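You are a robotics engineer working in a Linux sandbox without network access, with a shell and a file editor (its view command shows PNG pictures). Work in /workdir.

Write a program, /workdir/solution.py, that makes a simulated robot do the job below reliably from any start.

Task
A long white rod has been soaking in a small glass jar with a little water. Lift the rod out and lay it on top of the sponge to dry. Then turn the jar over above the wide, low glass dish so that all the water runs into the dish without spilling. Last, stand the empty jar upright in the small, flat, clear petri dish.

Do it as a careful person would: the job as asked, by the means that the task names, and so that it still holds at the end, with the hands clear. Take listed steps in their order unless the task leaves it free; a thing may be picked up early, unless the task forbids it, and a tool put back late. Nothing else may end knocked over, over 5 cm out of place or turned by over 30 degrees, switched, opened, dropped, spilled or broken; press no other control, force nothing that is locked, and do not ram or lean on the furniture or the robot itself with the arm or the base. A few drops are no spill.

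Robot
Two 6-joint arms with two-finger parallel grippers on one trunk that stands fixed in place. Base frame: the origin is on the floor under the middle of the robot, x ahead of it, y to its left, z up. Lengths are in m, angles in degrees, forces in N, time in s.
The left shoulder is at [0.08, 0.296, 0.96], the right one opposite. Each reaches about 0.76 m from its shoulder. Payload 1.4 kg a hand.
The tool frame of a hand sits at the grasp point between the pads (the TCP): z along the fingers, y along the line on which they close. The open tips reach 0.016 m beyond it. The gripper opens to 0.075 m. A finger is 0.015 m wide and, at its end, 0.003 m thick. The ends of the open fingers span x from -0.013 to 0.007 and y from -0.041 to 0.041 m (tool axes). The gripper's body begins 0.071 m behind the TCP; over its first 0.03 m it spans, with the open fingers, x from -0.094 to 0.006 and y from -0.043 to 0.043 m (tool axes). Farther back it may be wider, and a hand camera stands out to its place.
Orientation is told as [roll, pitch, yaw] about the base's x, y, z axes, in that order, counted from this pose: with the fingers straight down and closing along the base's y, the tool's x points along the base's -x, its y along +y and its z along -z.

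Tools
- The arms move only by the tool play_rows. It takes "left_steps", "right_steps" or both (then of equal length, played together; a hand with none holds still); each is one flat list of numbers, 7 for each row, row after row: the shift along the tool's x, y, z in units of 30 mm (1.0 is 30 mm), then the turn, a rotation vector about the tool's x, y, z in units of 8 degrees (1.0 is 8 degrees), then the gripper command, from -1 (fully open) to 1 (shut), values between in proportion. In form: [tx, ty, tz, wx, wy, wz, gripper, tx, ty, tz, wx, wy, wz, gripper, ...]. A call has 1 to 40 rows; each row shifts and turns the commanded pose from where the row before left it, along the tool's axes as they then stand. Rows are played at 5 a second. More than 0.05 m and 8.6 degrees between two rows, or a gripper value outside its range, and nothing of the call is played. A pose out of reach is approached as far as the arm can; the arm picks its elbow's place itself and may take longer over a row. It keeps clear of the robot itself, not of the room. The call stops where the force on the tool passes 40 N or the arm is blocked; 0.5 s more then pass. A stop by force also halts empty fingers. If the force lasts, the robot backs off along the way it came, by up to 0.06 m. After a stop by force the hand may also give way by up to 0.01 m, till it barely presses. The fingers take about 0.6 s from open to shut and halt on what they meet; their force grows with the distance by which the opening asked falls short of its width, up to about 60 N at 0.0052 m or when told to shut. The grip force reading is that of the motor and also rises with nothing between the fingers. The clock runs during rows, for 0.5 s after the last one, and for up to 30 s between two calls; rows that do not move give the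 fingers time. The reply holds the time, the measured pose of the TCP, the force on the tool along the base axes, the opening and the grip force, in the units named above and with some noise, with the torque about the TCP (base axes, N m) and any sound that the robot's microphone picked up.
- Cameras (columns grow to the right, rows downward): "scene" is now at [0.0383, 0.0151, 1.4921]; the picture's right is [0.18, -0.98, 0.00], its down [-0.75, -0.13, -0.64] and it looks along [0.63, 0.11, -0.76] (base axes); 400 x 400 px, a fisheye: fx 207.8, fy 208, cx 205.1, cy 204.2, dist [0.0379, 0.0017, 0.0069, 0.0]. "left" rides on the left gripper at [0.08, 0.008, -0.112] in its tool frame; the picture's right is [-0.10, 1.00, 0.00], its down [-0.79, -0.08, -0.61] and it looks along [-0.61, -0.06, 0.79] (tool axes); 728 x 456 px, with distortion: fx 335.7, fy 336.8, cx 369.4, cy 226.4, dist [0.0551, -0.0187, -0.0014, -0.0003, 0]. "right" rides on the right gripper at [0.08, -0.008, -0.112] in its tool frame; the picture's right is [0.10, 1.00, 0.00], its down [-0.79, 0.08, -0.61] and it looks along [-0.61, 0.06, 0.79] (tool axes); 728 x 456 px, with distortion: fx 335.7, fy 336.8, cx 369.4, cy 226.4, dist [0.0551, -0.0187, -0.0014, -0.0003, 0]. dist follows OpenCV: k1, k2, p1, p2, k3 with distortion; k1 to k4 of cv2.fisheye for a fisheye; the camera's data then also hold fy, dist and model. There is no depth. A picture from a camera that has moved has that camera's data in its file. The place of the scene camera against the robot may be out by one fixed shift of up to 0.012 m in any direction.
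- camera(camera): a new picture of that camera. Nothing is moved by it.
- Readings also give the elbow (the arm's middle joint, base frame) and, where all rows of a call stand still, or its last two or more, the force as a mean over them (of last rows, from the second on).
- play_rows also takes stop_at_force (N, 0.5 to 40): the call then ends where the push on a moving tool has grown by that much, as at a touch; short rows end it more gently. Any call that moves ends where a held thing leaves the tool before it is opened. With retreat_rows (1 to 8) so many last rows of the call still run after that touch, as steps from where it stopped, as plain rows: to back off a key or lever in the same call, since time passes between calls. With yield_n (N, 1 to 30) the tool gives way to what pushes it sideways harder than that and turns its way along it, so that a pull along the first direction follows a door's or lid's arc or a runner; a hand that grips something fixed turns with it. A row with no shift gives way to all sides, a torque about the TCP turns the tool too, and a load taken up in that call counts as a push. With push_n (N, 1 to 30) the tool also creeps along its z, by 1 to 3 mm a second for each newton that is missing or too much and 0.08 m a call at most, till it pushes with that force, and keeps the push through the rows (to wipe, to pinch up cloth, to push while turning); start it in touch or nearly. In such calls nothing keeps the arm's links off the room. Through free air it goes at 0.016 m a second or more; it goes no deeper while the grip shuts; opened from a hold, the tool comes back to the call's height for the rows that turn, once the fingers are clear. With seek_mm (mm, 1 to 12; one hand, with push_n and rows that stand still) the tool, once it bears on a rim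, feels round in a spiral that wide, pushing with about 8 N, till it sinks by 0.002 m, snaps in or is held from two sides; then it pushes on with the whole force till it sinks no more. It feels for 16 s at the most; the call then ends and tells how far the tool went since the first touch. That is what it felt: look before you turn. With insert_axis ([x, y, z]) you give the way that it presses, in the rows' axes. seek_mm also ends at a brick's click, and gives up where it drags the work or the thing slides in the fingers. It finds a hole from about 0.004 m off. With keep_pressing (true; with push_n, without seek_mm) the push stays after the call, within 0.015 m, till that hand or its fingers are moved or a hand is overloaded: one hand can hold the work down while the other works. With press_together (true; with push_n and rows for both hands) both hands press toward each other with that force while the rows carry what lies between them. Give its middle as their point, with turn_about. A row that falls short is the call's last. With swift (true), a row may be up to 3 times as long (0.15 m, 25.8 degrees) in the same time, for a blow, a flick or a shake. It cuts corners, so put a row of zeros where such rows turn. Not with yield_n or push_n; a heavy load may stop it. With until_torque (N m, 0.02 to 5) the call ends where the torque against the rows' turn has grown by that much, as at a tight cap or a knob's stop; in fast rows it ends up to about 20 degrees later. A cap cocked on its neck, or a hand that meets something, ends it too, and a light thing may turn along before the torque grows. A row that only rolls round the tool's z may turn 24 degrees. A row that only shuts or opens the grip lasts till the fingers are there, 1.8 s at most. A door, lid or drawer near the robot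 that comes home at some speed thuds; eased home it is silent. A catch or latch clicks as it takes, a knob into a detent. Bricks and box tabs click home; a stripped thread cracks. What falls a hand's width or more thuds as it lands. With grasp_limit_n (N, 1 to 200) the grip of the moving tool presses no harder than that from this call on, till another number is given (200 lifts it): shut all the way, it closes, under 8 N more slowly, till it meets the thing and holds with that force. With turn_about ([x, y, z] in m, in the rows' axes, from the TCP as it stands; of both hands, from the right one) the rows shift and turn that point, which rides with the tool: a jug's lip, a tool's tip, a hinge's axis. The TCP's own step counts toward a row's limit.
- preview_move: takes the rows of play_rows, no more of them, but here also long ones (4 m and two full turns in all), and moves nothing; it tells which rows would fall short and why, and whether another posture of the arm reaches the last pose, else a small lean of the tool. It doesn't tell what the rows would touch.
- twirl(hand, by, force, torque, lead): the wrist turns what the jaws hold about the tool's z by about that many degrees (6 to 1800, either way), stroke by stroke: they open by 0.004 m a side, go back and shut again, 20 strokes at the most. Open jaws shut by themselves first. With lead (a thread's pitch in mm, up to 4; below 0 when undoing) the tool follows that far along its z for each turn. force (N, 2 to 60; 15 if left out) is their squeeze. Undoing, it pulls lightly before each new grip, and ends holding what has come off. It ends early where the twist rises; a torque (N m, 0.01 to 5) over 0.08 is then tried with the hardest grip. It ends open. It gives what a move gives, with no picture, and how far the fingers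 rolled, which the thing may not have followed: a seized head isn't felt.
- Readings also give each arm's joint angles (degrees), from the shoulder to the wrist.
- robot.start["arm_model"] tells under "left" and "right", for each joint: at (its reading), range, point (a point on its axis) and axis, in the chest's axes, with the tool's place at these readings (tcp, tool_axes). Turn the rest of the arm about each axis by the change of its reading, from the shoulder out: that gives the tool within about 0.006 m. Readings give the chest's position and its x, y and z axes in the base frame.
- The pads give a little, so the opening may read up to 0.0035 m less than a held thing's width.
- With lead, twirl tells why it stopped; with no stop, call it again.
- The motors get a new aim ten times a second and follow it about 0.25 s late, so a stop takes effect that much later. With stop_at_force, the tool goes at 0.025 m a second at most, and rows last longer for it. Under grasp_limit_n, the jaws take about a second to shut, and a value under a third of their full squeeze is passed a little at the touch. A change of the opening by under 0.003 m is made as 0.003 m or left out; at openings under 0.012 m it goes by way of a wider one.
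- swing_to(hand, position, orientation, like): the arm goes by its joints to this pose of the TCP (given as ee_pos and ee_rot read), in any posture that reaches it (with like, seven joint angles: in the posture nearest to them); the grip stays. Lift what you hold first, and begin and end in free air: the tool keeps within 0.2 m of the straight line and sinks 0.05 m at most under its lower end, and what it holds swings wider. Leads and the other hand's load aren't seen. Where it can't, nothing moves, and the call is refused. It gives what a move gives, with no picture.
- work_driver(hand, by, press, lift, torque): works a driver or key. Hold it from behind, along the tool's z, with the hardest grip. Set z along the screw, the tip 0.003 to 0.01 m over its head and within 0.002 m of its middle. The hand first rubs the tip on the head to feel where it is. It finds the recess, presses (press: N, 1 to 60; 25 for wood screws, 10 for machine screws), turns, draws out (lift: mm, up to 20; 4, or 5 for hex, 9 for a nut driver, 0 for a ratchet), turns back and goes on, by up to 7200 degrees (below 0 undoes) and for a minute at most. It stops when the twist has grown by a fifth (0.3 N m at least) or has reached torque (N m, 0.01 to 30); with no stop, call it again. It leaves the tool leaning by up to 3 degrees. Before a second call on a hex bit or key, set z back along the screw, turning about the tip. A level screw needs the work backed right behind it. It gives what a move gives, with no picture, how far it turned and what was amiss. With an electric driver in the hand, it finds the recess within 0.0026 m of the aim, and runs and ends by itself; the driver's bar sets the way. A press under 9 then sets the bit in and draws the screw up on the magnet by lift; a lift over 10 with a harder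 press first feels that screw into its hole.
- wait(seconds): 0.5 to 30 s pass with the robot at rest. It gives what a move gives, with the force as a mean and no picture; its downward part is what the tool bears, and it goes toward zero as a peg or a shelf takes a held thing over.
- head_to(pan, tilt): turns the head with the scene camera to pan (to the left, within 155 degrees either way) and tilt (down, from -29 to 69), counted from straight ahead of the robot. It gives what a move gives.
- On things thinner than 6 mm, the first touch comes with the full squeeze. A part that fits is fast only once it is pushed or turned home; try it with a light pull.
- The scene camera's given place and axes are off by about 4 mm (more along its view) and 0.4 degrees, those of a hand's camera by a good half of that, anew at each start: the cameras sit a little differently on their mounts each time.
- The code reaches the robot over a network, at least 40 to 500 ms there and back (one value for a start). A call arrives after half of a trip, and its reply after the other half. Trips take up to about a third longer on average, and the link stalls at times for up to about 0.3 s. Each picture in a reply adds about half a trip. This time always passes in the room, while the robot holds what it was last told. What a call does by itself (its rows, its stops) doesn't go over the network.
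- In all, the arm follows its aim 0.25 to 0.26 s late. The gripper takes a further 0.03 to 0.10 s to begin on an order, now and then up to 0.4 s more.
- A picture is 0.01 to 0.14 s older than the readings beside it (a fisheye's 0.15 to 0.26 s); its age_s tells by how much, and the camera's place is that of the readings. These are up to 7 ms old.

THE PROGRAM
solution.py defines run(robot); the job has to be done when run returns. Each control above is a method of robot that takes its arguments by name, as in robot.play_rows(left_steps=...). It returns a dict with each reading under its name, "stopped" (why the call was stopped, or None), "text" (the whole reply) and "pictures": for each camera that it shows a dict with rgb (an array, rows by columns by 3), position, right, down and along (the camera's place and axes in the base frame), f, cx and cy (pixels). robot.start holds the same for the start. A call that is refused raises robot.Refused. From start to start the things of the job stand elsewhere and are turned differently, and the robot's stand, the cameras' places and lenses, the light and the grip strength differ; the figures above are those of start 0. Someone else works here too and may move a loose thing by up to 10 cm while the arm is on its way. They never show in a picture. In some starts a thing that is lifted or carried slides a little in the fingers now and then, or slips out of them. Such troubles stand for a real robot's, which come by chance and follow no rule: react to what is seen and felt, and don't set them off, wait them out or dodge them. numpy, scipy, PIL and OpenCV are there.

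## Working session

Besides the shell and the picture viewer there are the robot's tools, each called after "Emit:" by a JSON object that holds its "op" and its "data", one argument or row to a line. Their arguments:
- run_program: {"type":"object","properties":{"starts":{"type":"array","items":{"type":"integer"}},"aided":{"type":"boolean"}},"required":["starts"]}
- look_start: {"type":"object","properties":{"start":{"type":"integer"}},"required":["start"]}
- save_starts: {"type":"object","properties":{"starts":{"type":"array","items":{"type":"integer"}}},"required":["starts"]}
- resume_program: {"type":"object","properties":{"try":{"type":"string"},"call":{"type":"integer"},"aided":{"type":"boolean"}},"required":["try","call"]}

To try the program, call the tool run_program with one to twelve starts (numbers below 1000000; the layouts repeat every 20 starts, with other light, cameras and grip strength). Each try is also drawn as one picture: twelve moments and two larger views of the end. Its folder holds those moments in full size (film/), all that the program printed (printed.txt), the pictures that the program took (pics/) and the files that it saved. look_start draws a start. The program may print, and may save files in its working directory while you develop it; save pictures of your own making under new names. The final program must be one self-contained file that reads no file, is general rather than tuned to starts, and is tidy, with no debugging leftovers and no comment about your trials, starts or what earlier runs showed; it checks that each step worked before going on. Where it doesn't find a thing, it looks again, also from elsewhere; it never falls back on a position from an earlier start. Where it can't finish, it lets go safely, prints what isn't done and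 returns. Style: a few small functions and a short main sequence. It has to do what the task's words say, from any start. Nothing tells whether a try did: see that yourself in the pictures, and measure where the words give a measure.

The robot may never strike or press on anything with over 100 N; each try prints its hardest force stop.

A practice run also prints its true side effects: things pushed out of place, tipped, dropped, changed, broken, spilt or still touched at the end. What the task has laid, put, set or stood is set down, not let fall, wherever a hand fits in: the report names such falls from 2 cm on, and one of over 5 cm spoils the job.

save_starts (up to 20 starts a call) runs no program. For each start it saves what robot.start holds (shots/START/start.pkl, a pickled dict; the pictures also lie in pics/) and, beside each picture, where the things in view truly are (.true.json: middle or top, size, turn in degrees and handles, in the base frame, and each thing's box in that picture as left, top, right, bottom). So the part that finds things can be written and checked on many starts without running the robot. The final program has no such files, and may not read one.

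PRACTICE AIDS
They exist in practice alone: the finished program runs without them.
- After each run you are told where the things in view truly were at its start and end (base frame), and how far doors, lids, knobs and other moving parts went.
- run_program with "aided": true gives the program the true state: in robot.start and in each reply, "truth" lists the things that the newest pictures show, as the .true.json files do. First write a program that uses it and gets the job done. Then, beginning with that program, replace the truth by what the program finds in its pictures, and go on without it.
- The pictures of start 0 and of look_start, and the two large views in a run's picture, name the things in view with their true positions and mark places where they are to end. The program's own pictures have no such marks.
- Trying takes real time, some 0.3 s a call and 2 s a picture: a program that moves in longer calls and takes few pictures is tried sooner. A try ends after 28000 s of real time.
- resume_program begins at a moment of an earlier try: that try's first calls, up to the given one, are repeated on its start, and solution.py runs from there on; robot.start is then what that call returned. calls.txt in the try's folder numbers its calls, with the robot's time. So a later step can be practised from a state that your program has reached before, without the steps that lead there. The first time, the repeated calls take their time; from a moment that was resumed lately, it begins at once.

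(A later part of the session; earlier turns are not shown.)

```bash
cd /workdir/dev; wc -l p*.py dbg.py; cat p5_job.py
```

```text
  151 p1_geo.py
  219 p2_vis.py
  111 p3_world.py
  204 p4_arm.py
  529 p5_job.py
   12 pf.py
   20 pin.py
   17 pour0.py
   12 pp.py
   36 prof.py
   11 pv.py
   89 dbg.py
 1411 total
# ---------------------------------------------------------------- looking

# to the left of the place looked at, back from it and above it
VIEWPOINTS = [(0, 0.2, 0.23), (-0.12, 0.27, 0.25), (0.14, 0.27, 0.25), (0, 0.32, 0.28)]
# the places to look at for a thing whose own place isn't known
TOUR = [(0.55, -0.17), (0.55, 0.12), (0.7, -0.1), (0.43, -0.2), (0.43, 0.1), (0.65, -0.32)]


def scan(arm):
    """Follow the larger things with the head's camera; those that it shows in their places."""
    picture = arm.robot.camera(camera="scene")["pictures"]["scene"]
    view = View("scene", picture, partial(nudged, (np.array(picture["position"]), np.eye(3))))
    centres, radii = arm.balls(arm.q[None], arm.gap, NOTHING)
    view.hide(centres[0], radii)
    names = [name for name in ("sponge", "dish", "jar") if name != arm.holding]
    return [name for name in names if arm.world.locate(view, name, roam=True, shown=0.5)]


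def survey(arm, name):
    """A picture of the hand's camera for a look at one thing; the others in it show the arm's error."""
    view = arm.view()
    for other in ("sponge", "dish", "petri dish", "jar"):
        if other != name and other in arm.world.known and arm.world.is_in_view(view, other):
            arm.world.locate(view, other)
    return view


def lookout(arm, xy, aside, back, height):
    """A pose from which the hand's camera sees a place below the fingers."""
    xy = xy + aside * level(arm.toward(xy) + np.pi / 2)[:2]
    azimuth = arm.toward(xy)
    poses = [(at(xy, height) - (back + more) * level(azimuth), facing(azimuth, (54 - 90 * more) * DEG))
             for more in sorted(np.arange(-0.1, 0.3, 0.02), key=abs)]
    return next((pose for pose in poses if arm.reaches(pose)), None)


def look(arm, name, viewpoint):
    """Whether a picture from that viewpoint bears out a thing's believed place; if not, it may give a new one."""
    pose = lookout(arm, arm.world[name][:2], *viewpoint)
    if not pose:
        return False
    if not arm.holding:
        arm.open()
    arm.travel(pose)
    scan(arm)
    return arm.world.locate(survey(arm, name), name, roam=True)


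def tour(world, name):
    """Where else a thing may be."""
    if name == "rod on table":
        return [world["sponge"][:2], world["jar"][:2]]
    return [] if name in ROD_PLACES else TOUR


def spot(arm, name):
    """Look for a thing until two pictures agree on its place: from all viewpoints, then along its tour."""
    world, places = arm.world, tour(arm.world, name)
    if (name in world.known or not places) and any(look(arm, name, viewpoint) for viewpoint in VIEWPOINTS):
        return True
    for place in places:
        world.known.discard(name)
        world[name] = *place, *world[name][2:]
        look(arm, name, VIEWPOINTS[0])
        if name in world.known and any(look(arm, name, viewpoint) for viewpoint in VIEWPOINTS[1:]):
            return True
    world.known.discard(name)
    return False


def find(arm, *names):
    for name in names:
        need(spot(arm, name), "the %s wasn't found" % name)


def look_again(arm, name):
    """Look for a thing from elsewhere and come back, unless it has moved."""
    before, here = arm.world[name], arm.pose(arm.goal)
    find(arm, name)
    need(arm.world.is_near(name, before), "the %s has moved" % name)
    arm.travel(here, speed=0.1)


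def confirm(arm, name, shown=0.7):
    """Make sure that a thing is where it was believed to be, if that place is in view."""
    view = survey(arm, name)
    if arm.world.is_in_view(view, name) and not arm.world.locate(view, name, shown=shown):
        look_again(arm, name)


def find_rod(arm):
    """Which of its three places the rod is in; where it was last known to be is tried first."""
    for name in sorted(ROD_PLACES, key=lambda name: name not in arm.world.known):
        if spot(arm, name):
            return name
    raise Trouble("the rod wasn't found")


def gauge_jar(arm):
    """See how the jar sits in the fingers, but for its height; its own frame stands in for the room."""
    view, outline = arm.view(), partial(held_jar_outline, arm.hold[0][2])
    view.carrier = partial(nudged, placed(at(np.zeros(2)), np.eye(3), arm.hold))
    mean, cov = np.zeros(8), np.diag([0.002, 0.002, 0.003, 0.7 * DEG, 3 * DEG, 0.1 * DEG, 1e-5, 1e-5]) ** 2
    guess, score = search(view, outline, mean, cov, shown=1.0)
    trust = np.interp(score, [0.35, 0.6], [0, 1])
    arm.hold = nudged(arm.hold, trust * refine(view, outline, guess, mean, cov)[0][:6] * [1, 1, 0, 1, 1, 1])


# ---------------------------------------------------------------- the rod

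def best(options):
    """Of tuples that begin with a merit, the one with the highest, or None."""
    return max(options, key=lambda option: option[0], default=None)


def rod_frame(along, spin):
    """Axes with x along the rod and, if there is no spin about it, z on its upper side."""
    return Rotation.from_euler("ZYX", [bearing(along), -np.arcsin(along[2]), spin]).as_matrix()


def rod_grasps(arm, name):
    """Merit, pose and hold of the ways to pinch the rod near one end."""
    middle, along = rod_axis(name, arm.world[name])
    ends, depth = ([-1], 0.0) if name == "rod in jar" else ([-1, 1], 0.011)
    for end, slant, spin in itertools.product(ends, range(-45, 46, 15), range(-180, 180, 6)):
        axes = turn([0, slant * DEG, 0]) @ np.diag([1.0, -1.0, -1.0])
        hold = np.array([0.028 - ROD_HALF, 0, 0]) - depth * axes[:, 2], axes
        pose = placed(middle, rod_frame(end * along, spin * DEG), hold)
        if arm.reaches(pose, backed(pose, 0.06)):
            room = arm.room([pose, backed(pose, 0.03)], arm.world.posts(name), 0.026)
            if room > -0.006:
                yield 100 * min(room, 0.01) - abs(arm.readings([pose])[0, 4]) - abs(slant) * DEG, pose, hold


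def take_rod(arm):
    name = next(name for name in ROD_PLACES if name in arm.world.known)
    for approach in (arm.travel, arm.reach):
        plan = best(rod_grasps(arm, name))
        need(plan, "the rod can't be reached", Impasse)
        approach(backed(plan[1], 0.06))
        arm.settle(0.003)
        confirm(arm, name)
    _, pose, hold = best(rod_grasps(arm, name)) or plan
    arm.open(0.026)
    arm.reach(pose)
    arm.grasp("rod", hold, 2 * ROD_R)
    if name == "rod in jar":
        draw_out(arm)
    else:
        arm.move(raised(pose, 0.05), speed=0.06)


def draw_out(arm):
    """Lead the rod's lower end straight to the middle of the jar's mouth and above it."""
    (pos, axes), goal = arm.pose(arm.q), at(arm.world["jar"], JAR_H + 0.04)
    tip = ([ROD_HALF, 0, 0] - arm.hold[0]) @ arm.hold[1]
    ends = [facing(bearing(axes[:, 2]), pitch * DEG) for pitch in range(-45, 46, 5)]
    end = min((end for end in ends if arm.reaches((goal - end @ tip, end))), key=lambda end: end[2] @ tip, default=axes)
    arm.move(*[(p - a @ tip, a) for p, a in line((pos + axes @ tip, axes), (goal, end))], speed=0.08)


def over(pose, point):
    """The pose turned alike whose fingers point at a point from above the jar's height."""
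    return point + 0.01 * pose[1][:, 0] + 0.11 * pose[1][:, 2] / pose[1][2, 2], pose[1]


def rod_layings(arm, point, *bed):
    """Merit and axes of the ways to lay the rod there; it should leave the hand room at the jar later."""
    world = arm.world
    later = [placed(at(world[name]), turn(arm.toward(world[name]) * UP), jar_hold(32 * DEG, 0.065))
             for name in ("jar", "petri dish")]
    later += [backed(pose, 0.04) for pose in later]
    table, *posts = world.posts(*bed)
    for azimuth in np.arange(0, 360, 10) * DEG:
        rod = rod_posts(point, level(azimuth))
        free = clearance(at(np.array(rod), point[2] - TABLE), ROD_R, posts + [(*world["petri dish"], PETRI_R, JAR_H)])
        merit = 60 * min(arm.room(later, rod, OPEN), 0.025) + 0.3 * abs(np.cos(azimuth - world["sponge"][2]))
        for spin in np.arange(-45, 46, 5) * DEG:
            frame = rod_frame(level(azimuth), spin)
            pose = placed(point, frame, arm.hold)
            if pose[1][2, 2] < -0.55 and arm.reaches(pose, over(pose, point)):
                room = min(free, arm.room([pose], posts, 0.03), arm.room([pose], [table], 0.03) + 0.02)
                if room > 0.005:
                    yield merit + 100 * min(room, 0.025) - abs(spin) - 0.5 * abs(arm.readings([pose])[0, 4]), frame


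def lay_rod(arm):
    world = arm.world
    scan(arm)

    def top():
        return at(world["sponge"], SPONGE_H + ROD_R)
    plan = best(rod_layings(arm, top(), "sponge"))
    need(plan, "the sponge can't be reached", Impasse)
    frame = plan[1]
    arm.travel(over(placed(top(), frame, arm.hold), top()))
    confirm(arm, "sponge", shown=0.5)
    arm.move(raised(placed(top(), frame, arm.hold), 0.1), speed=0.08)
    arm.reach(raised(placed(top(), frame, arm.hold), 0.025), speed=0.08)
    confirm(arm, "sponge", shown=0.3)
    release_rod(arm, raised(placed(top(), frame, arm.hold), 0.005))
    world.put("rod on sponge", [0, 0, 0, 0, bearing(frame[:, 0])], doubt=0.6)


def release_rod(arm, pose):
    """Let go just above the rod's bed: a rod that is pressed down shoves the sponge aside."""
    arm.reach(pose, speed=0.03)
    arm.open(0.014)
    arm.open(0.03)
    arm.move(backed(pose, 0.04), raised(backed(pose, 0.04), 0.05), speed=0.08)


# ---------------------------------------------------------------- the jar

HOLD_HEIGHTS = (0.065, 0.075, 0.085, 0.09, 0.096)
# the hand's roll, pitch and swing in degrees, and its room over the dish in mm
POUR = np.array([(0, 30, 0, 40), (25, 25, 0, 40), (50, 20, 0, 45), (72, 15, 0, 30), (87, 15, 0, 30), (101, 15, 0, 33),
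                 (111, 13, 0, 45), (111, -2, 0, 45), (118, -15, 20, 40), (129, -27, 32, 40)]) * [DEG, DEG, DEG, 0.001]


def jar_hold(pitch, height):
    axes = facing(0, pitch)
    return height * UP + 0.004 * axes[:, 2], axes


def jar_stance(arm, point, hold, slack=0.0):
    """Merit (nearly the room) and axes of the best way in and out for a hand on a jar that stands there.
    The arm may fall short of it by slack."""
    options, point = [(-1.0, None)], point - slack * level(arm.toward(point))
    for swing in np.arange(-30, 31, 5) * DEG:
        frame = turn((arm.toward(point) + swing) * UP)
        way = [backed(placed(point, frame, hold), back) for back in (0, 0.03, 0.06)]
        if arm.reaches(*way, raised(way[0], 0.02), margin=DEG):
            options.append((min(arm.room(way, arm.world.posts("jar"), OPEN), 0.016) - 0.008 * abs(swing), frame))
    return best(options)


def jar_foot(world):
    return at(world["jar"], world["jar"][2])


def petri_floor(world):
    return at(world["petri dish"], PETRI_FLOOR)


def jar_grasps(arm, foot, only_to_shift=False):
    """Merit, hold and axes of the ways to take the jar from there for its next step.
    A low hold leaves it way to slide and the fingers dry."""
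    world = arm.world
    pours = world.jar_is_full and not only_to_shift
    pitches = [*np.arange(19, 41, 1.5)] + ([] if pours else [46, 52, 60])
    for pitch, height in itertools.product(np.radians(pitches), (0.065, 0.07, 0.075) if pours else HOLD_HEIGHTS):
        hold = jar_hold(pitch, height)
        here, frame = jar_stance(arm, foot, hold)
        if here > (0.002 if pours else -0.002):
            there = jar_stance(arm, petri_floor(world), hold, slack=-0.002)[0]
            if only_to_shift or (pour_path(arm, hold) if pours else there > -0.002):
                yield here + 0.6 * max(there, 0) - 0.4 * height - 0.01 * abs(pitch - 34 * DEG), hold, frame


def is_handy(arm, foot):
    """Whether either arm could take the jar from there for its next step."""
    return any(jar_grasps(arm, foot)) or any(jar_grasps(arm.other, foot))


def take_jar(arm):
    world = arm.world
    find(arm, "jar")
    plan = best(jar_grasps(arm, jar_foot(world), only_to_shift=not is_handy(arm, jar_foot(world))))
    need(plan, "the jar can't be taken to its next place", Impasse)
    _, hold, frame = plan
    for approach, back in ((arm.travel, 0.09), (arm.reach, 0.05)):
        approach(backed(placed(jar_foot(world), frame, hold), back))
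        arm.settle(0.003)
        confirm(arm, "jar")
    pose = placed(jar_foot(world), frame, hold)
    arm.reach(backed(pose, 0.045))
    arm.reach(pose, speed=0.04)
    arm.grasp("jar", hold, 2 * JAR_R)
    lift_jar(arm)
    check_grip(arm)


def lift_jar(arm):
    pose = arm.pose(arm.goal)
    arm.bear(FULL_JAR if arm.world.jar_is_full else EMPTY_JAR)
    arm.move(*line(pose, raised(pose, SPONGE_H + 0.025)), speed=0.05)


def check_grip(arm):
    """The fingers close a little further when the jar slides far between their pads."""
    need(arm.gap > arm.first_gap - 0.00015, "the jar has slid in the fingers", Impasse)


def pour_pose(arm, hold, roll, pitch, swing, room, short):
    """The pose for a stage of the pour with the jar's lip that far short of the dish's middle."""
    azimuth = arm.toward(arm.world["dish"])
    lip = at(arm.world["dish"], 0.2) - short * level(azimuth) - 0.015 * level(azimuth + np.pi / 2)
    axes = facing(azimuth + swing, pitch, -roll)
    frame = axes @ hold[1].T
    downhill = unit(frame[:, 2] * frame[2, 2] - UP)
    pose = placed(lip - JAR_H * frame[:, 2] - JAR_R * np.sin(roll) * downhill, frame, hold)
    for _ in range(4):
        pose = raised(pose, room - arm.room([pose], arm.world.posts("jar"), 2 * JAR_R, cargo_balls("jar", hold)))
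    return pose


def pour_path(arm, hold):
    """The poses of the pour, as near the dish's middle as the arm gets; none if that isn't near enough."""
    def nearest(stage, least, most):
        poses = (pour_pose(arm, hold, *stage, short) for short in np.arange(least, most + 0.001, 0.01))
        return next((pose for pose in poses if arm.reaches(pose, margin=DEG)), None)
    for short in np.arange(0, 0.061, 0.01):
        path = [nearest(stage, short, short) for stage in POUR[3:8]]
        if all(path):
            path = [nearest(stage, short, 0.2) for stage in POUR[:3]] + path
            return all(path) and path + [pose for pose in (nearest(stage, short, 0.06) for stage in POUR[8:]) if pose]
    return None


def pour(arm):
    world, dish, path = arm.world, arm.world["dish"], pour_path(arm, arm.hold)

    def check():
        check_grip(arm)
        need(world.is_near("dish", dish), "the dish has moved")
    need(path, "the dish can't be reached", Impasse)
    check()
    arm.travel(backed(raised(path[0], 0.03), 0.05), speed=0.1)
    if "dish" not in scan(arm) and world.is_near("dish", dish):
        look_again(arm, "dish")
    check()
    try:
        arm.move(*path[:3], spin=20 * DEG)
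        arm.settle(0.006)
        scan(arm)
        check()
        arm.move(*path[3:7], spin=10.5 * DEG, load=EMPTY_JAR)
        arm.move(*path[7:], spin=20 * DEG)
        arm.robot.wait(seconds=2)
        world.jar_is_full = (arm.pose(arm.q)[1] @ arm.hold[1].T)[2, 2] > np.cos(100 * DEG)
    finally:
        stage = np.argmin([np.linalg.norm(q - arm.goal) for q in arm.readings(path)])
        arm.move(*path[stage::-1])


def hover(arm, point, frame):
    """Bring the jar above a point, high enough for one that has slid down to its rim."""
    arm.travel(raised(placed(point, frame, arm.hold), JAR_H - arm.hold[0][2] + 0.03), speed=0.1)
    arm.settle(0.002)
    gauge_jar(arm)


def lower(arm, pose, low):
    """Lower the jar in steps to that height above a pose, unless it lands: the soft arm then stays behind.
    Returns the height that it got to."""
    start = arm.pose(arm.goal)[0][2] - pose[0][2]
    for height in np.linspace(start, low, max(int((start - low) / 0.008), 0) + 2)[1:]:
        arm.move(raised(pose, height), speed=0.03)
        if arm.height_over(pose) > height + 0.008:
            return arm.height_over(pose)
    return low


def set_down(arm, pose):
    """Lower the jar and give off its weight: the soft arm then sinks, unless the jar stands.
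    Returns how far above the pose it stands."""
    height, weight = lower(arm, pose, 0.0), arm.load
    for _ in range(4):
        arm.bear(weight)
        arm.move(raised(pose, height), speed=0.015)
        before = arm.height_over(pose)
        arm.bear(0.0)
        height = arm.height_over(pose)
        if before - height < 0.009:
            return height
    raise Trouble("the jar didn't come to stand")


def release_jar(arm, floor):
    pos, axes = arm.pose(arm.q)
    arm.open()
    arm.world["jar"] = *(pos - axes @ arm.hold[1].T @ arm.hold[0])[:2], floor
    arm.world.put("jar", arm.world["jar"], doubt=0.2)
    arm.move(*line((pos, axes), backed((pos, axes), 0.08)), speed=0.06)


def stand_jar(arm):
    """A jar that lands early has slid or is on the petri dish's rim; it is taken afresh. The allowance
    grows from time to time, since the arm may also misread its height."""
    world = arm.world

    def target():
        return petri_floor(world) + 0.002 * frame[:, 0]  # the loaded hand droops toward the robot
    find(arm, "petri dish")
    room, frame = jar_stance(arm, petri_floor(world), arm.hold, slack=0.006)
    need(room > -0.006, "the petri dish can't be reached", Impasse)
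    hover(arm, target(), frame)
    lower(arm, placed(target(), frame, arm.hold), 0.025)
    world.locate(survey(arm, "petri dish"), "petri dish", shown=0.4)
    if set_down(arm, placed(target(), frame, arm.hold)) > 0.006 + 0.002 * world.early_landings:
        world.early_landings += 1
        lift_jar(arm)
        raise Impasse("the jar didn't get down to the petri dish's floor")
    release_jar(arm, PETRI_FLOOR)


# ---------------------------------------------------------------- the job

def free_spots(world):
    """Points of the table between the jar's last place and the other things, the nearest first."""
    home = world["jar"][:2]
    others = [world[name][:2] for name in ("sponge", "petri dish", "dish") if name in world.known]
    spots = [home] + [home + share * (other - home) for share in (0.2, 0.35, 0.5, 0.65) for other in others]
    return [at(xy) for xy in spots if clearance(at(xy, 0.005)[None], JAR_R, world.posts("jar")[1:]) > 0.01] or [at(home)]


def put_rod_by(arm):
    points = [point + 0.02 * UP for point in free_spots(arm.world)]
    plan = best((merit, frame, point) for point in points for merit, frame in rod_layings(arm, point))
    need(plan, "there is no free spot for the rod")
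    _, frame, point = plan
    arm.travel(raised(placed(point, frame, arm.hold), 0.1))
    release_rod(arm, placed(point, frame, arm.hold))
    arm.world.put("rod on table", [*point[:2], bearing(frame[:, 0])])


def put_jar_by(arm):
    plans = [(*jar_stance(arm, point, arm.hold, slack=0.01), point) for point in free_spots(arm.world)]
    _, frame, point = next((plan for plan in plans if plan[0] > -0.003 and is_handy(arm, plan[2])), best(plans))
    need(frame is not None, "there is no free spot for the jar")
    hover(arm, point, frame)
    set_down(arm, placed(point, frame, arm.hold))
    release_jar(arm, 0.0)


def let_go(arm):
    """Put whatever is held on a free spot of the table."""
    if arm.holding:
        {"rod": put_rod_by, "jar": put_jar_by}[arm.holding](arm)


def park(arm):
    arm.open()
    arm.travel((ARM_BASE[arm.side] + [0.22, 0, 0.14], facing(0, 55 * DEG)))


def rod_is_drying(arm):
    return not arm.holding and find_rod(arm) == "rod on sponge"


def dry_rod(arm):
    if not arm.holding:
        take_rod(arm)
    lay_rod(arm)


def jar_is_empty(arm):
    return not arm.world.jar_is_full


def empty_jar(arm):
    if not arm.holding:
        take_jar(arm)
    pour(arm)
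    check_grip(arm)
    if jar_stance(arm, petri_floor(arm.world), arm.hold, slack=0.002)[0] < 0.002:
        let_go(arm)  # the petri dish takes another hold


def jar_is_in_petri_dish(arm):
    if arm.holding:
        return False
    find(arm, "petri dish", "jar")
    return np.linalg.norm(arm.world["jar"][:2] - arm.world["petri dish"]) < PETRI_R - JAR_R + 0.003


def put_jar_in_petri_dish(arm):
    if not arm.holding:
        take_jar(arm)
    stand_jar(arm)


def achieve(arms, is_done, act):
    """Act until the check passes. What is out of reach calls for a new hold, or for the other arm."""
    complaint = "it didn't hold"
    for attempt in range(8, -1, -1):
        try:
            if is_done(arms[0]):
                return
            if attempt:
                act(arms[0])
        except Impasse as trouble:
            complaint = trouble
            if arms[0].holding:
                let_go(arms[0])
            else:
                park(arms[0])
                arms.reverse()
        except Trouble as trouble:
            complaint = trouble
    raise Trouble(complaint)


STEPS = [("lay the rod on the sponge", rod_is_drying, dry_rod),
         ("empty the jar into the wide dish", jar_is_empty, empty_jar),
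         ("stand the jar in the petri dish", jar_is_in_petri_dish, put_jar_in_petri_dish),
         ("see that the rod still lies on the sponge", rod_is_drying, dry_rod)]


def run(robot):
    world = World()
    arms = [Arm(robot, world, side) for side in ("right", "left")]
    arms[0].other, arms[1].other = arms[1], arms[0]
    left_to_do = list(STEPS)
    try:
        robot.head_to(pan=0, tilt=45)
        scan(arms[0])
        find(arms[0], "sponge", "petri dish", "dish", "jar")
        while left_to_do:
            achieve(arms, *left_to_do[0][1:])
            left_to_do.pop(0)
    except (Trouble, robot.Refused) as trouble:
        print("Not done: %s (%s)." % ("; ".join(step[0] for step in left_to_do), trouble))
    try:
        let_go(arms[0])
        park(arms[0])
    except (Trouble, robot.Refused) as trouble:
        print("The hand isn't clear: %s." % trouble)
```

```bash
cd /workdir/dev; cat p4_arm.py; cat dbg.py; cat build.sh; cat ed.py
```

```text
# ---------------------------------------------------------------- the arm

NOTHING = np.zeros((0, 4))


def hand_balls(gap):
    """Balls (x, y, z, radius) in tool axes that cover the gripper and its camera."""
    balls = [(-0.044, 0, -0.125, 0.036), (-0.044, 0, -0.166, 0.038), (0.09, 0, -0.125, 0.02), (0.04, 0, -0.125, 0.012)]
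    for side in (-1, 1):
        y = gap / 2
        balls += [(-0.002, side * (y + 0.002), 0.006, 0.01), (-0.008, side * (y + 0.004), -0.022, 0.017),
                  (-0.002, side * (y + 0.008), -0.056, 0.017), (-0.04, side * (y + 0.008), -0.06, 0.017),
                  (-0.015, side * 0.025, -0.087, 0.025), (-0.072, side * 0.025, -0.087, 0.025)]
    return np.array(balls)


def cargo_balls(name, hold):
    """Balls in tool axes that outline the rod or the jar in that hold."""
    if name == "rod":
        points, radius = vec(np.linspace(-ROD_HALF, ROD_HALF, 11), 0.0, 0.0), ROD_R
    else:
        ring = JAR_R * level(np.arange(12) * np.pi / 6)
        points, radius = np.vstack([ring, ring + JAR_H * UP]), 0.0
    return np.c_[(points - hold[0]) @ hold[1], [radius] * len(points)]


def clearance(centres, radii, posts):
    """For each row of balls, their least gap to any of the upright cylinders."""
    posts = np.array(posts)
    aside = np.linalg.norm(centres[..., None, :2] - posts[:, :2], axis=-1) - posts[:, 2]
    above = centres[..., None, 2] - TABLE - posts[:, 3]
    gaps = np.hypot(np.maximum(aside, 0), np.maximum(above, 0)) + np.minimum(np.maximum(aside, above), 0)
    return (gaps.min(-1) - radii).min(-1)


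def sag(side, q):
    """How far each joint gives way under one newton of load."""
    pos = tool_pose(side, q)[0]
    levers = [((pos - point) * level(q[..., 0])).sum(-1) for point in arm_points(side, q)[:3]]
    return vec(0, *levers, 0, 0) / STIFFNESS


class Arm:
    """Moves one arm to true poses, allowing for its error and for its soft joints."""

    def __init__(self, robot, world, side):
        self.robot, self.world, self.side = robot, world, side
        self.note(robot.start)
        self.aim = self.goal = self.home = self.last_viewed = self.q
        self.trim, self.load, self.opening = np.zeros(6), 0.0, OPEN
        self.holding = self.hold = self.first_gap = self.other = None

    def note(self, reply):
        axes = Rotation.from_euler("xyz", reply[self.side + "_ee_rot"], degrees=True).as_matrix() @ FINGERS_DOWN
        self.q = joints(self.side, np.array(reply[self.side + "_ee_pos"]), axes)
        self.gap = reply[self.side + "_finger_gap"]

    def zeroing(self, errors):
        """The shift by which the tool's place is read right in the home posture, whatever the joints' errors."""
        return tool_pose(self.side, self.home)[0] - tool_pose(self.side, self.home + errors)[0]

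    def pose(self, q, errors=None):
        """Where the tool truly is when the joints read q."""
        errors = self.world[self.side] if errors is None else errors
        pos, axes = tool_pose(self.side, q + errors)
        return pos + self.zeroing(errors), axes

    def readings(self, poses):
        """What the joints read when the tool truly is at these poses."""
        errors = self.world[self.side]
        shift = self.zeroing(errors)
        return np.array([joints(self.side, pos - shift, axes) for pos, axes in poses]) - errors

    def height_over(self, pose):
        return self.pose(self.q)[0][2] - pose[0][2]

    def toward(self, point):
        return bearing(point[:2] - ARM_BASE[self.side][:2])

    def reaches(self, *poses, margin=2 * DEG):
        """Whether the joints stay that far from their ends in these poses."""
        q = self.readings(poses)
        q = np.vstack([q, q + self.world[self.side] * [0, 0, 0, 1, 1, 1]])
        return min((q - JOINT_LOW).min(), (JOINT_HIGH - q).min()) > margin

    def cargo(self):
        """Balls for what is held; the jar may slide down until the fingers are at its rim."""
        if self.holding == "jar":
            return np.vstack([cargo_balls("jar", raised(self.hold, slide)) for slide in (0, JAR_H - self.hold[0][2])])
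        return cargo_balls("rod", self.hold) if self.holding else NOTHING

    def balls(self, readings, gap, cargo):
        """Centres, for each row of readings, and radii of balls that cover forearm, hand and cargo."""
        (pos, axes), (_, elbow, hinge, _) = self.pose(readings), arm_points(self.side, readings)
        hand = np.vstack([hand_balls(gap), cargo])
        centres = pos[:, None] + hand[:, :3] @ axes.transpose(0, 2, 1)
        return np.concatenate([centres, stroke(hinge, elbow, 6)], 1), np.r_[hand[:, 3], [0.045] * 6]

    def room(self, poses, posts, gap, cargo=NOTHING):
        return clearance(*self.balls(self.readings(poses), gap, cargo), posts).min()

    def play(self, path, load=None):
        """Follow a path of joint readings, one a row, while the load changes to a new value."""
        loads = np.linspace(self.load, self.load if load is None else load, len(path))
        path, loads = np.vstack([path] + [path[-1]] * 4), np.r_[loads, [loads[-1]] * 4]
        lead = np.clip(2 * (path - np.vstack([self.q, self.q, path[:-2]])), -FRICTION, FRICTION)
        aims = path + lead + self.trim - loads[:, None] * sag(self.side, path)
        aims = np.clip(aims, JOINT_LOW - 2 * DEG, JOINT_HIGH + DEG)
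        pos, axes = tool_pose(self.side, np.vstack([self.aim, aims]))
        shifts = np.einsum("nji,nj->ni", axes[:-1], np.diff(pos, axis=0)) / 0.03
        turns = Rotation.from_matrix(axes[:-1].transpose(0, 2, 1) @ axes[1:]).as_rotvec(degrees=True) / 8
        rows = np.c_[shifts, turns, [1 - 2 * self.opening / OPEN] * len(path)]
        for part in np.array_split(np.arange(len(rows)), -(-len(rows) // 40)):
            reply = self.robot.play_rows(**{self.side + "_steps": rows[part].ravel().tolist()})
            self.note(reply)
            self.aim, self.goal, self.load = aims[part[-1]], path[part[-1]], loads[part[-1]]
            self.mind(reply["stopped"] or ("out of reach" if "out of reach" in reply["text"] else ""), len(part))

    def mind(self, stop, last_row):
        """React to a call that was stopped, or in which the held thing was lost."""
        if self.holding and self.gap < {"rod": ROD_R / 2, "jar": 1.75 * JAR_R}[self.holding]:
            stop, self.holding, self.load = "the %s slipped out" % self.holding, None, 0.0
        if self.load and "blocked" in stop and "row %d " % last_row in stop:
            self.renew_aim()  # at full stretch the sag under a load is taken for a block
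        elif stop:
            self.goal, self.trim = within_limits(self.q), np.zeros(6)
            self.aim = self.goal - self.load * sag(self.side, self.goal)
            self.renew_aim()
            raise Trouble("the %s arm stopped: %s" % (self.side, stop))

    def renew_aim(self):
        """After a stop the commanded pose isn't known; set it anew."""
        pos, axes = tool_pose(self.side, self.aim)
        angles = Rotation.from_matrix(axes @ FINGERS_DOWN).as_euler("xyz", degrees=True)
        self.note(self.robot.swing_to(hand=self.side, position=pos.tolist(), orientation=angles.tolist()))

    def timed(self, knots, speed=0.15, spin=30 * DEG):
        """A path through joint readings that eases in and out."""
        knots = np.vstack([self.goal, within_limits(np.array(knots))])
        fine = np.vstack([np.linspace(a, b, 10, endpoint=False) for a, b in zip(knots, knots[1:])] + [knots[-1]])
        pos, axes = tool_pose(self.side, fine)
        angles = Rotation.from_matrix(axes[:-1].transpose(0, 2, 1) @ axes[1:]).magnitude()
        lengths = np.linalg.norm(np.diff(pos, axis=0), axis=1)
        times = np.r_[0, np.cumsum(np.maximum(lengths / speed, angles / spin) + 1e-6)]
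        steps = np.r_[0.3, 0.7, np.ones(int(times[-1] * 5)), 0.7, 0.3]
        ticks = np.cumsum(steps) / steps.sum() * times[-1]
        return np.array([np.interp(ticks, times, column) for column in fine.T]).T

    def move(self, *poses, load=None, **pace):
        self.play(self.timed(self.readings(poses), **pace), load)

    def travel(self, pose, **pace):
        """Go to a pose, rising as far as it takes to keep clear of the things on the way."""
        def cost(path):
            gaps = clearance(*self.balls(path, self.gap, self.cargo()), self.world.posts())
            return (np.maximum(0.035 - gaps, 0) ** 2).sum() + 1e-5 * len(path)
        end, rises = self.readings([pose])[0], np.outer([0, 6, 12, 18, 26], [0, -DEG, 0, DEG, 0, 0])
        self.play(min((self.timed([self.goal + a, end + b, end], **pace) for a in rises for b in rises), key=cost))

    def settle(self, within=0.0015):
        """Correct the aim until the tool is where it was last sent."""
        for _ in range(4):
            pos, axes = tool_pose(self.side, np.array([self.goal, self.q]))
            twist = Rotation.from_matrix(axes[0].T @ axes[1]).magnitude()
            if np.linalg.norm((pos[0] - pos[1]) * [1, 1, 0.5]) < within and twist < max(1.2 * DEG, 8 * within):
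                break
            self.trim = np.clip(self.trim + 0.5 * (self.goal - self.q), -2 * DEG, 2 * DEG)
            self.play([self.goal])

    def reach(self, pose, within=0.0015, speed=0.05):
        """Go straight to a pose near by and settle there."""
        self.move(*line(self.pose(self.goal), pose), speed=speed)
        self.settle(within)

    def bear(self, load):
        """Take up or give off a load without moving."""
        if load != self.load:
            self.play([self.goal] * 6, load)

    def open(self, opening=OPEN):
        self.holding = None
        if opening != self.opening:
            self.opening = opening
            self.play([self.goal])

    def grasp(self, name, hold, width):
        self.open(0.0)
        need(-0.006 < self.gap - width < 0.002, "the fingers missed the " + name)
        self.holding, self.hold, self.first_gap = name, hold, self.gap
        self.world.known -= set(ROD_PLACES) if name == "rod" else {name}

    def view(self):
        """A picture of the hand's camera; the arm's error may have changed with its posture."""
        drift = 0.15 * DEG + 0.01 * np.linalg.norm(self.q - self.last_viewed)
        self.world.loosen(self.side, drift * np.array([0.5, 0.6, 0.8, 1, 1, 1]))
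        self.last_viewed = self.q
        picture = self.robot.camera(camera=self.side)["pictures"][self.side]
        view = View(self.side, picture, partial(self.pose, self.q))
        if self.holding == "rod":
            (pos, axes), balls = tool_pose(self.side, self.q), self.cargo()
            view.hide(pos + np.linspace(balls[0, :3], balls[-1, :3], 60) @ axes.T, 1.8 * ROD_R)
        return view




# ======================= practice logging (not part of the final program)
import pickle as _pickle, traceback as _tb, sys as _sys
_run = run
_OUT = open('dbg.txt', 'w')
def _p(*a): print(*a, file=_OUT, flush=True)
_LOG = []
np.set_printoptions(precision=3, suppress=True, linewidth=170)
_NM = {'sponge': 'sponge', 'jar': 'rod jar', 'dish': 'crystallising dish', 'petri dish': 'petri dish', 'rod on table': 'white stirring rod'}
_W = []; _S = []; _A = []; _SC = []
def _stack():
    f = _sys._getframe(2); st = []
    while f and f.f_code.co_name != 'run': st.append(f.f_code.co_name); f = f.f_back
    return st
class _Spy:
    def __init__(s, robot):
        s.r = robot; s.start = robot.start; s.Refused = robot.Refused; s.T = {}; s.n = 0; s.clock = 0; s.note(robot.start); s.last = None
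    def note(s, r):
        s.clock = r.get('clock', s.clock)
        for t in r.get('truth', []):
            old = s.T.get(t['name'])
            if old and (np.abs(np.subtract(old['centre'], t['centre'])).max() > 0.0015 or abs((old.get('tilt') or 0) - (t.get('tilt') or 0)) > 1):
                _p('    ~', s.n, t['name'][-8:], t['centre'], 'tilt', t.get('tilt'))
            elif old: continue
            s.T[t['name']] = t
        for l in r['text'].split('\n'):
            if not l.startswith(('clock', 'left_', 'right_', 'chest', 'head pan', 'right joints allow', 'left joints allow', 'taken', 'stops so far')): _p('    !', s.n, l[:200])
    def __getattr__(s, name):
        def call(**k):
            st = _stack()
            top = [f for f in st[::-1] if f not in ('achieve', 'play', 'move', 'call', 'mind', '_s', 'view', '<listcomp>', 'settle', 'reach', 'open', 'travel', 'scan', 'look', 'gauge_jar', '_g', 'm', 'survey', 'bear', 'grasp', 'renew_aim', 'confirm')]
            if top != s.last: _p('==', s.n + 1, s.clock, '>'.join(top)); s.last = top
            if _FAULT: k = _FAULT(s, name, k, st) or k
            r = getattr(s.r, name)(**k); s.n += 1; s.note(r)
            _LOG.append(dict(n=s.n, name=name, args=k, reply=r, stack=st, mean=_W[0].mean.copy(), cov=_W[0].cov.copy(), known=set(_W[0].known), holds={a.side: (a.holding, a.hold) for a in _A}))
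            return r
        return call
_init = World.__init__
def _i(self): _init(self); _W[:] = [self]
World.__init__ = _i
_ainit = Arm.__init__
def _ai(self, *a): _ainit(self, *a); _A.append(self)
Arm.__init__ = _ai
_search = search
def search(*a, **k):
    r = _search(*a, **k); _SC.append(round(float(r[1]), 2)); return r
_locate = World.locate
def _l(self, view, name, *a, **k):
    _SC.clear(); before = self[name].copy()
    ok = _locate(self, view, name, *a, **k)
    t = _S[0].T.get(_NM.get(name))
    _p('  loc', _S[0].n, view.name, name, 'OK' if ok else '--' if (before == self[name]).all() else 'JUMP', _SC, self[name], ((self[name][:2] - t['centre'][:2]) * 1000).round() if t else '')
    return ok
World.locate = _l
_gauge = gauge_jar
def gauge_jar(arm, *a):
    _SC.clear(); r = _gauge(arm, *a); pos, axes = arm.pose(arm.q); fr = axes @ arm.hold[1].T; c = pos - fr @ arm.hold[0] + .055 * fr[:, 2]
    _p('  gauge', _S[0].n, _SC, r, 'hold', (arm.hold[0] * 1000).round(1), 'pitch %.1f roll %.1f' % (np.degrees(-np.arcsin(arm.hold[1][2, 2])), np.degrees(np.arcsin(arm.hold[1][2, 1]))), 'jar at', c, 'tilt %.1f' % np.degrees(np.arccos(fr[2, 2])))
    return r
_settle = Arm.settle
def _s(self, within=0.0015):
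    n = _S[0].n; _settle(self, within)
    pos = tool_pose(self.side, np.array([self.goal, self.q]))[0]
    _p('  settle', n, _S[0].n - n, 'left', ((pos[1] - pos[0]) * 1000).round(1), 'q', np.degrees(self.q).round())
Arm.settle = _s
_lower = lower
def lower(arm, pose, low):
    n = len(_LOG); z = []; mv = arm.move; frame = turn(arm.toward(pose[0]) * UP)
    def m(*poses, **k):
        mv(*poses, **k); z.append(((arm.pose(arm.q)[0] - poses[-1][0]) @ frame * 1000).round().astype(int).tolist())
    arm.move = m
    try: r = _lower(arm, pose, low)
    finally: del arm.move
    _p('  lower', n, '%.1f' % (r * 1000), z)
    return r
_set_down = set_down
def set_down(arm, pose):
    r = _set_down(arm, pose); _p('  stands', _S[0].n, '%.1f' % (r * 1000)); return r
_tinit = Trouble.__init__
def _t(self, *a): Exception.__init__(self, *a); _p('TROUBLE', _S[0].n, *a); print('trouble at', _S[0].n, *a)
Trouble.__init__ = _t
_FAULT = None
def run(robot):
    spy = _Spy(robot); _S[:] = [spy]
    try: _run(spy)
    except Exception: _tb.print_exc(file=_OUT); print(_tb.format_exc()[-300:])
    _pickle.dump((robot.start, _LOG), open('log.pkl', 'wb'))
    _OUT.flush()
cd /workdir/dev; cat p1_geo.py p2_vis.py p3_world.py p4_arm.py p5_job.py > sol.py; cat sol.py dbg.py > ../solution.py; python3 -c "import sol"
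def sub(f, a, b, n=1):
    s = open(f).read(); assert s.count(a) >= 1, (f, a); assert n is None or s.count(a) == n, (f, a, s.count(a)); open(f, 'w').write(s.replace(a, b))
def between(f, a, b, new):
    s = open(f).read(); i = s.index(a); j = s.index(b, i) if b else len(s); open(f, 'w').write(s[:i] + new + s[j:])
```

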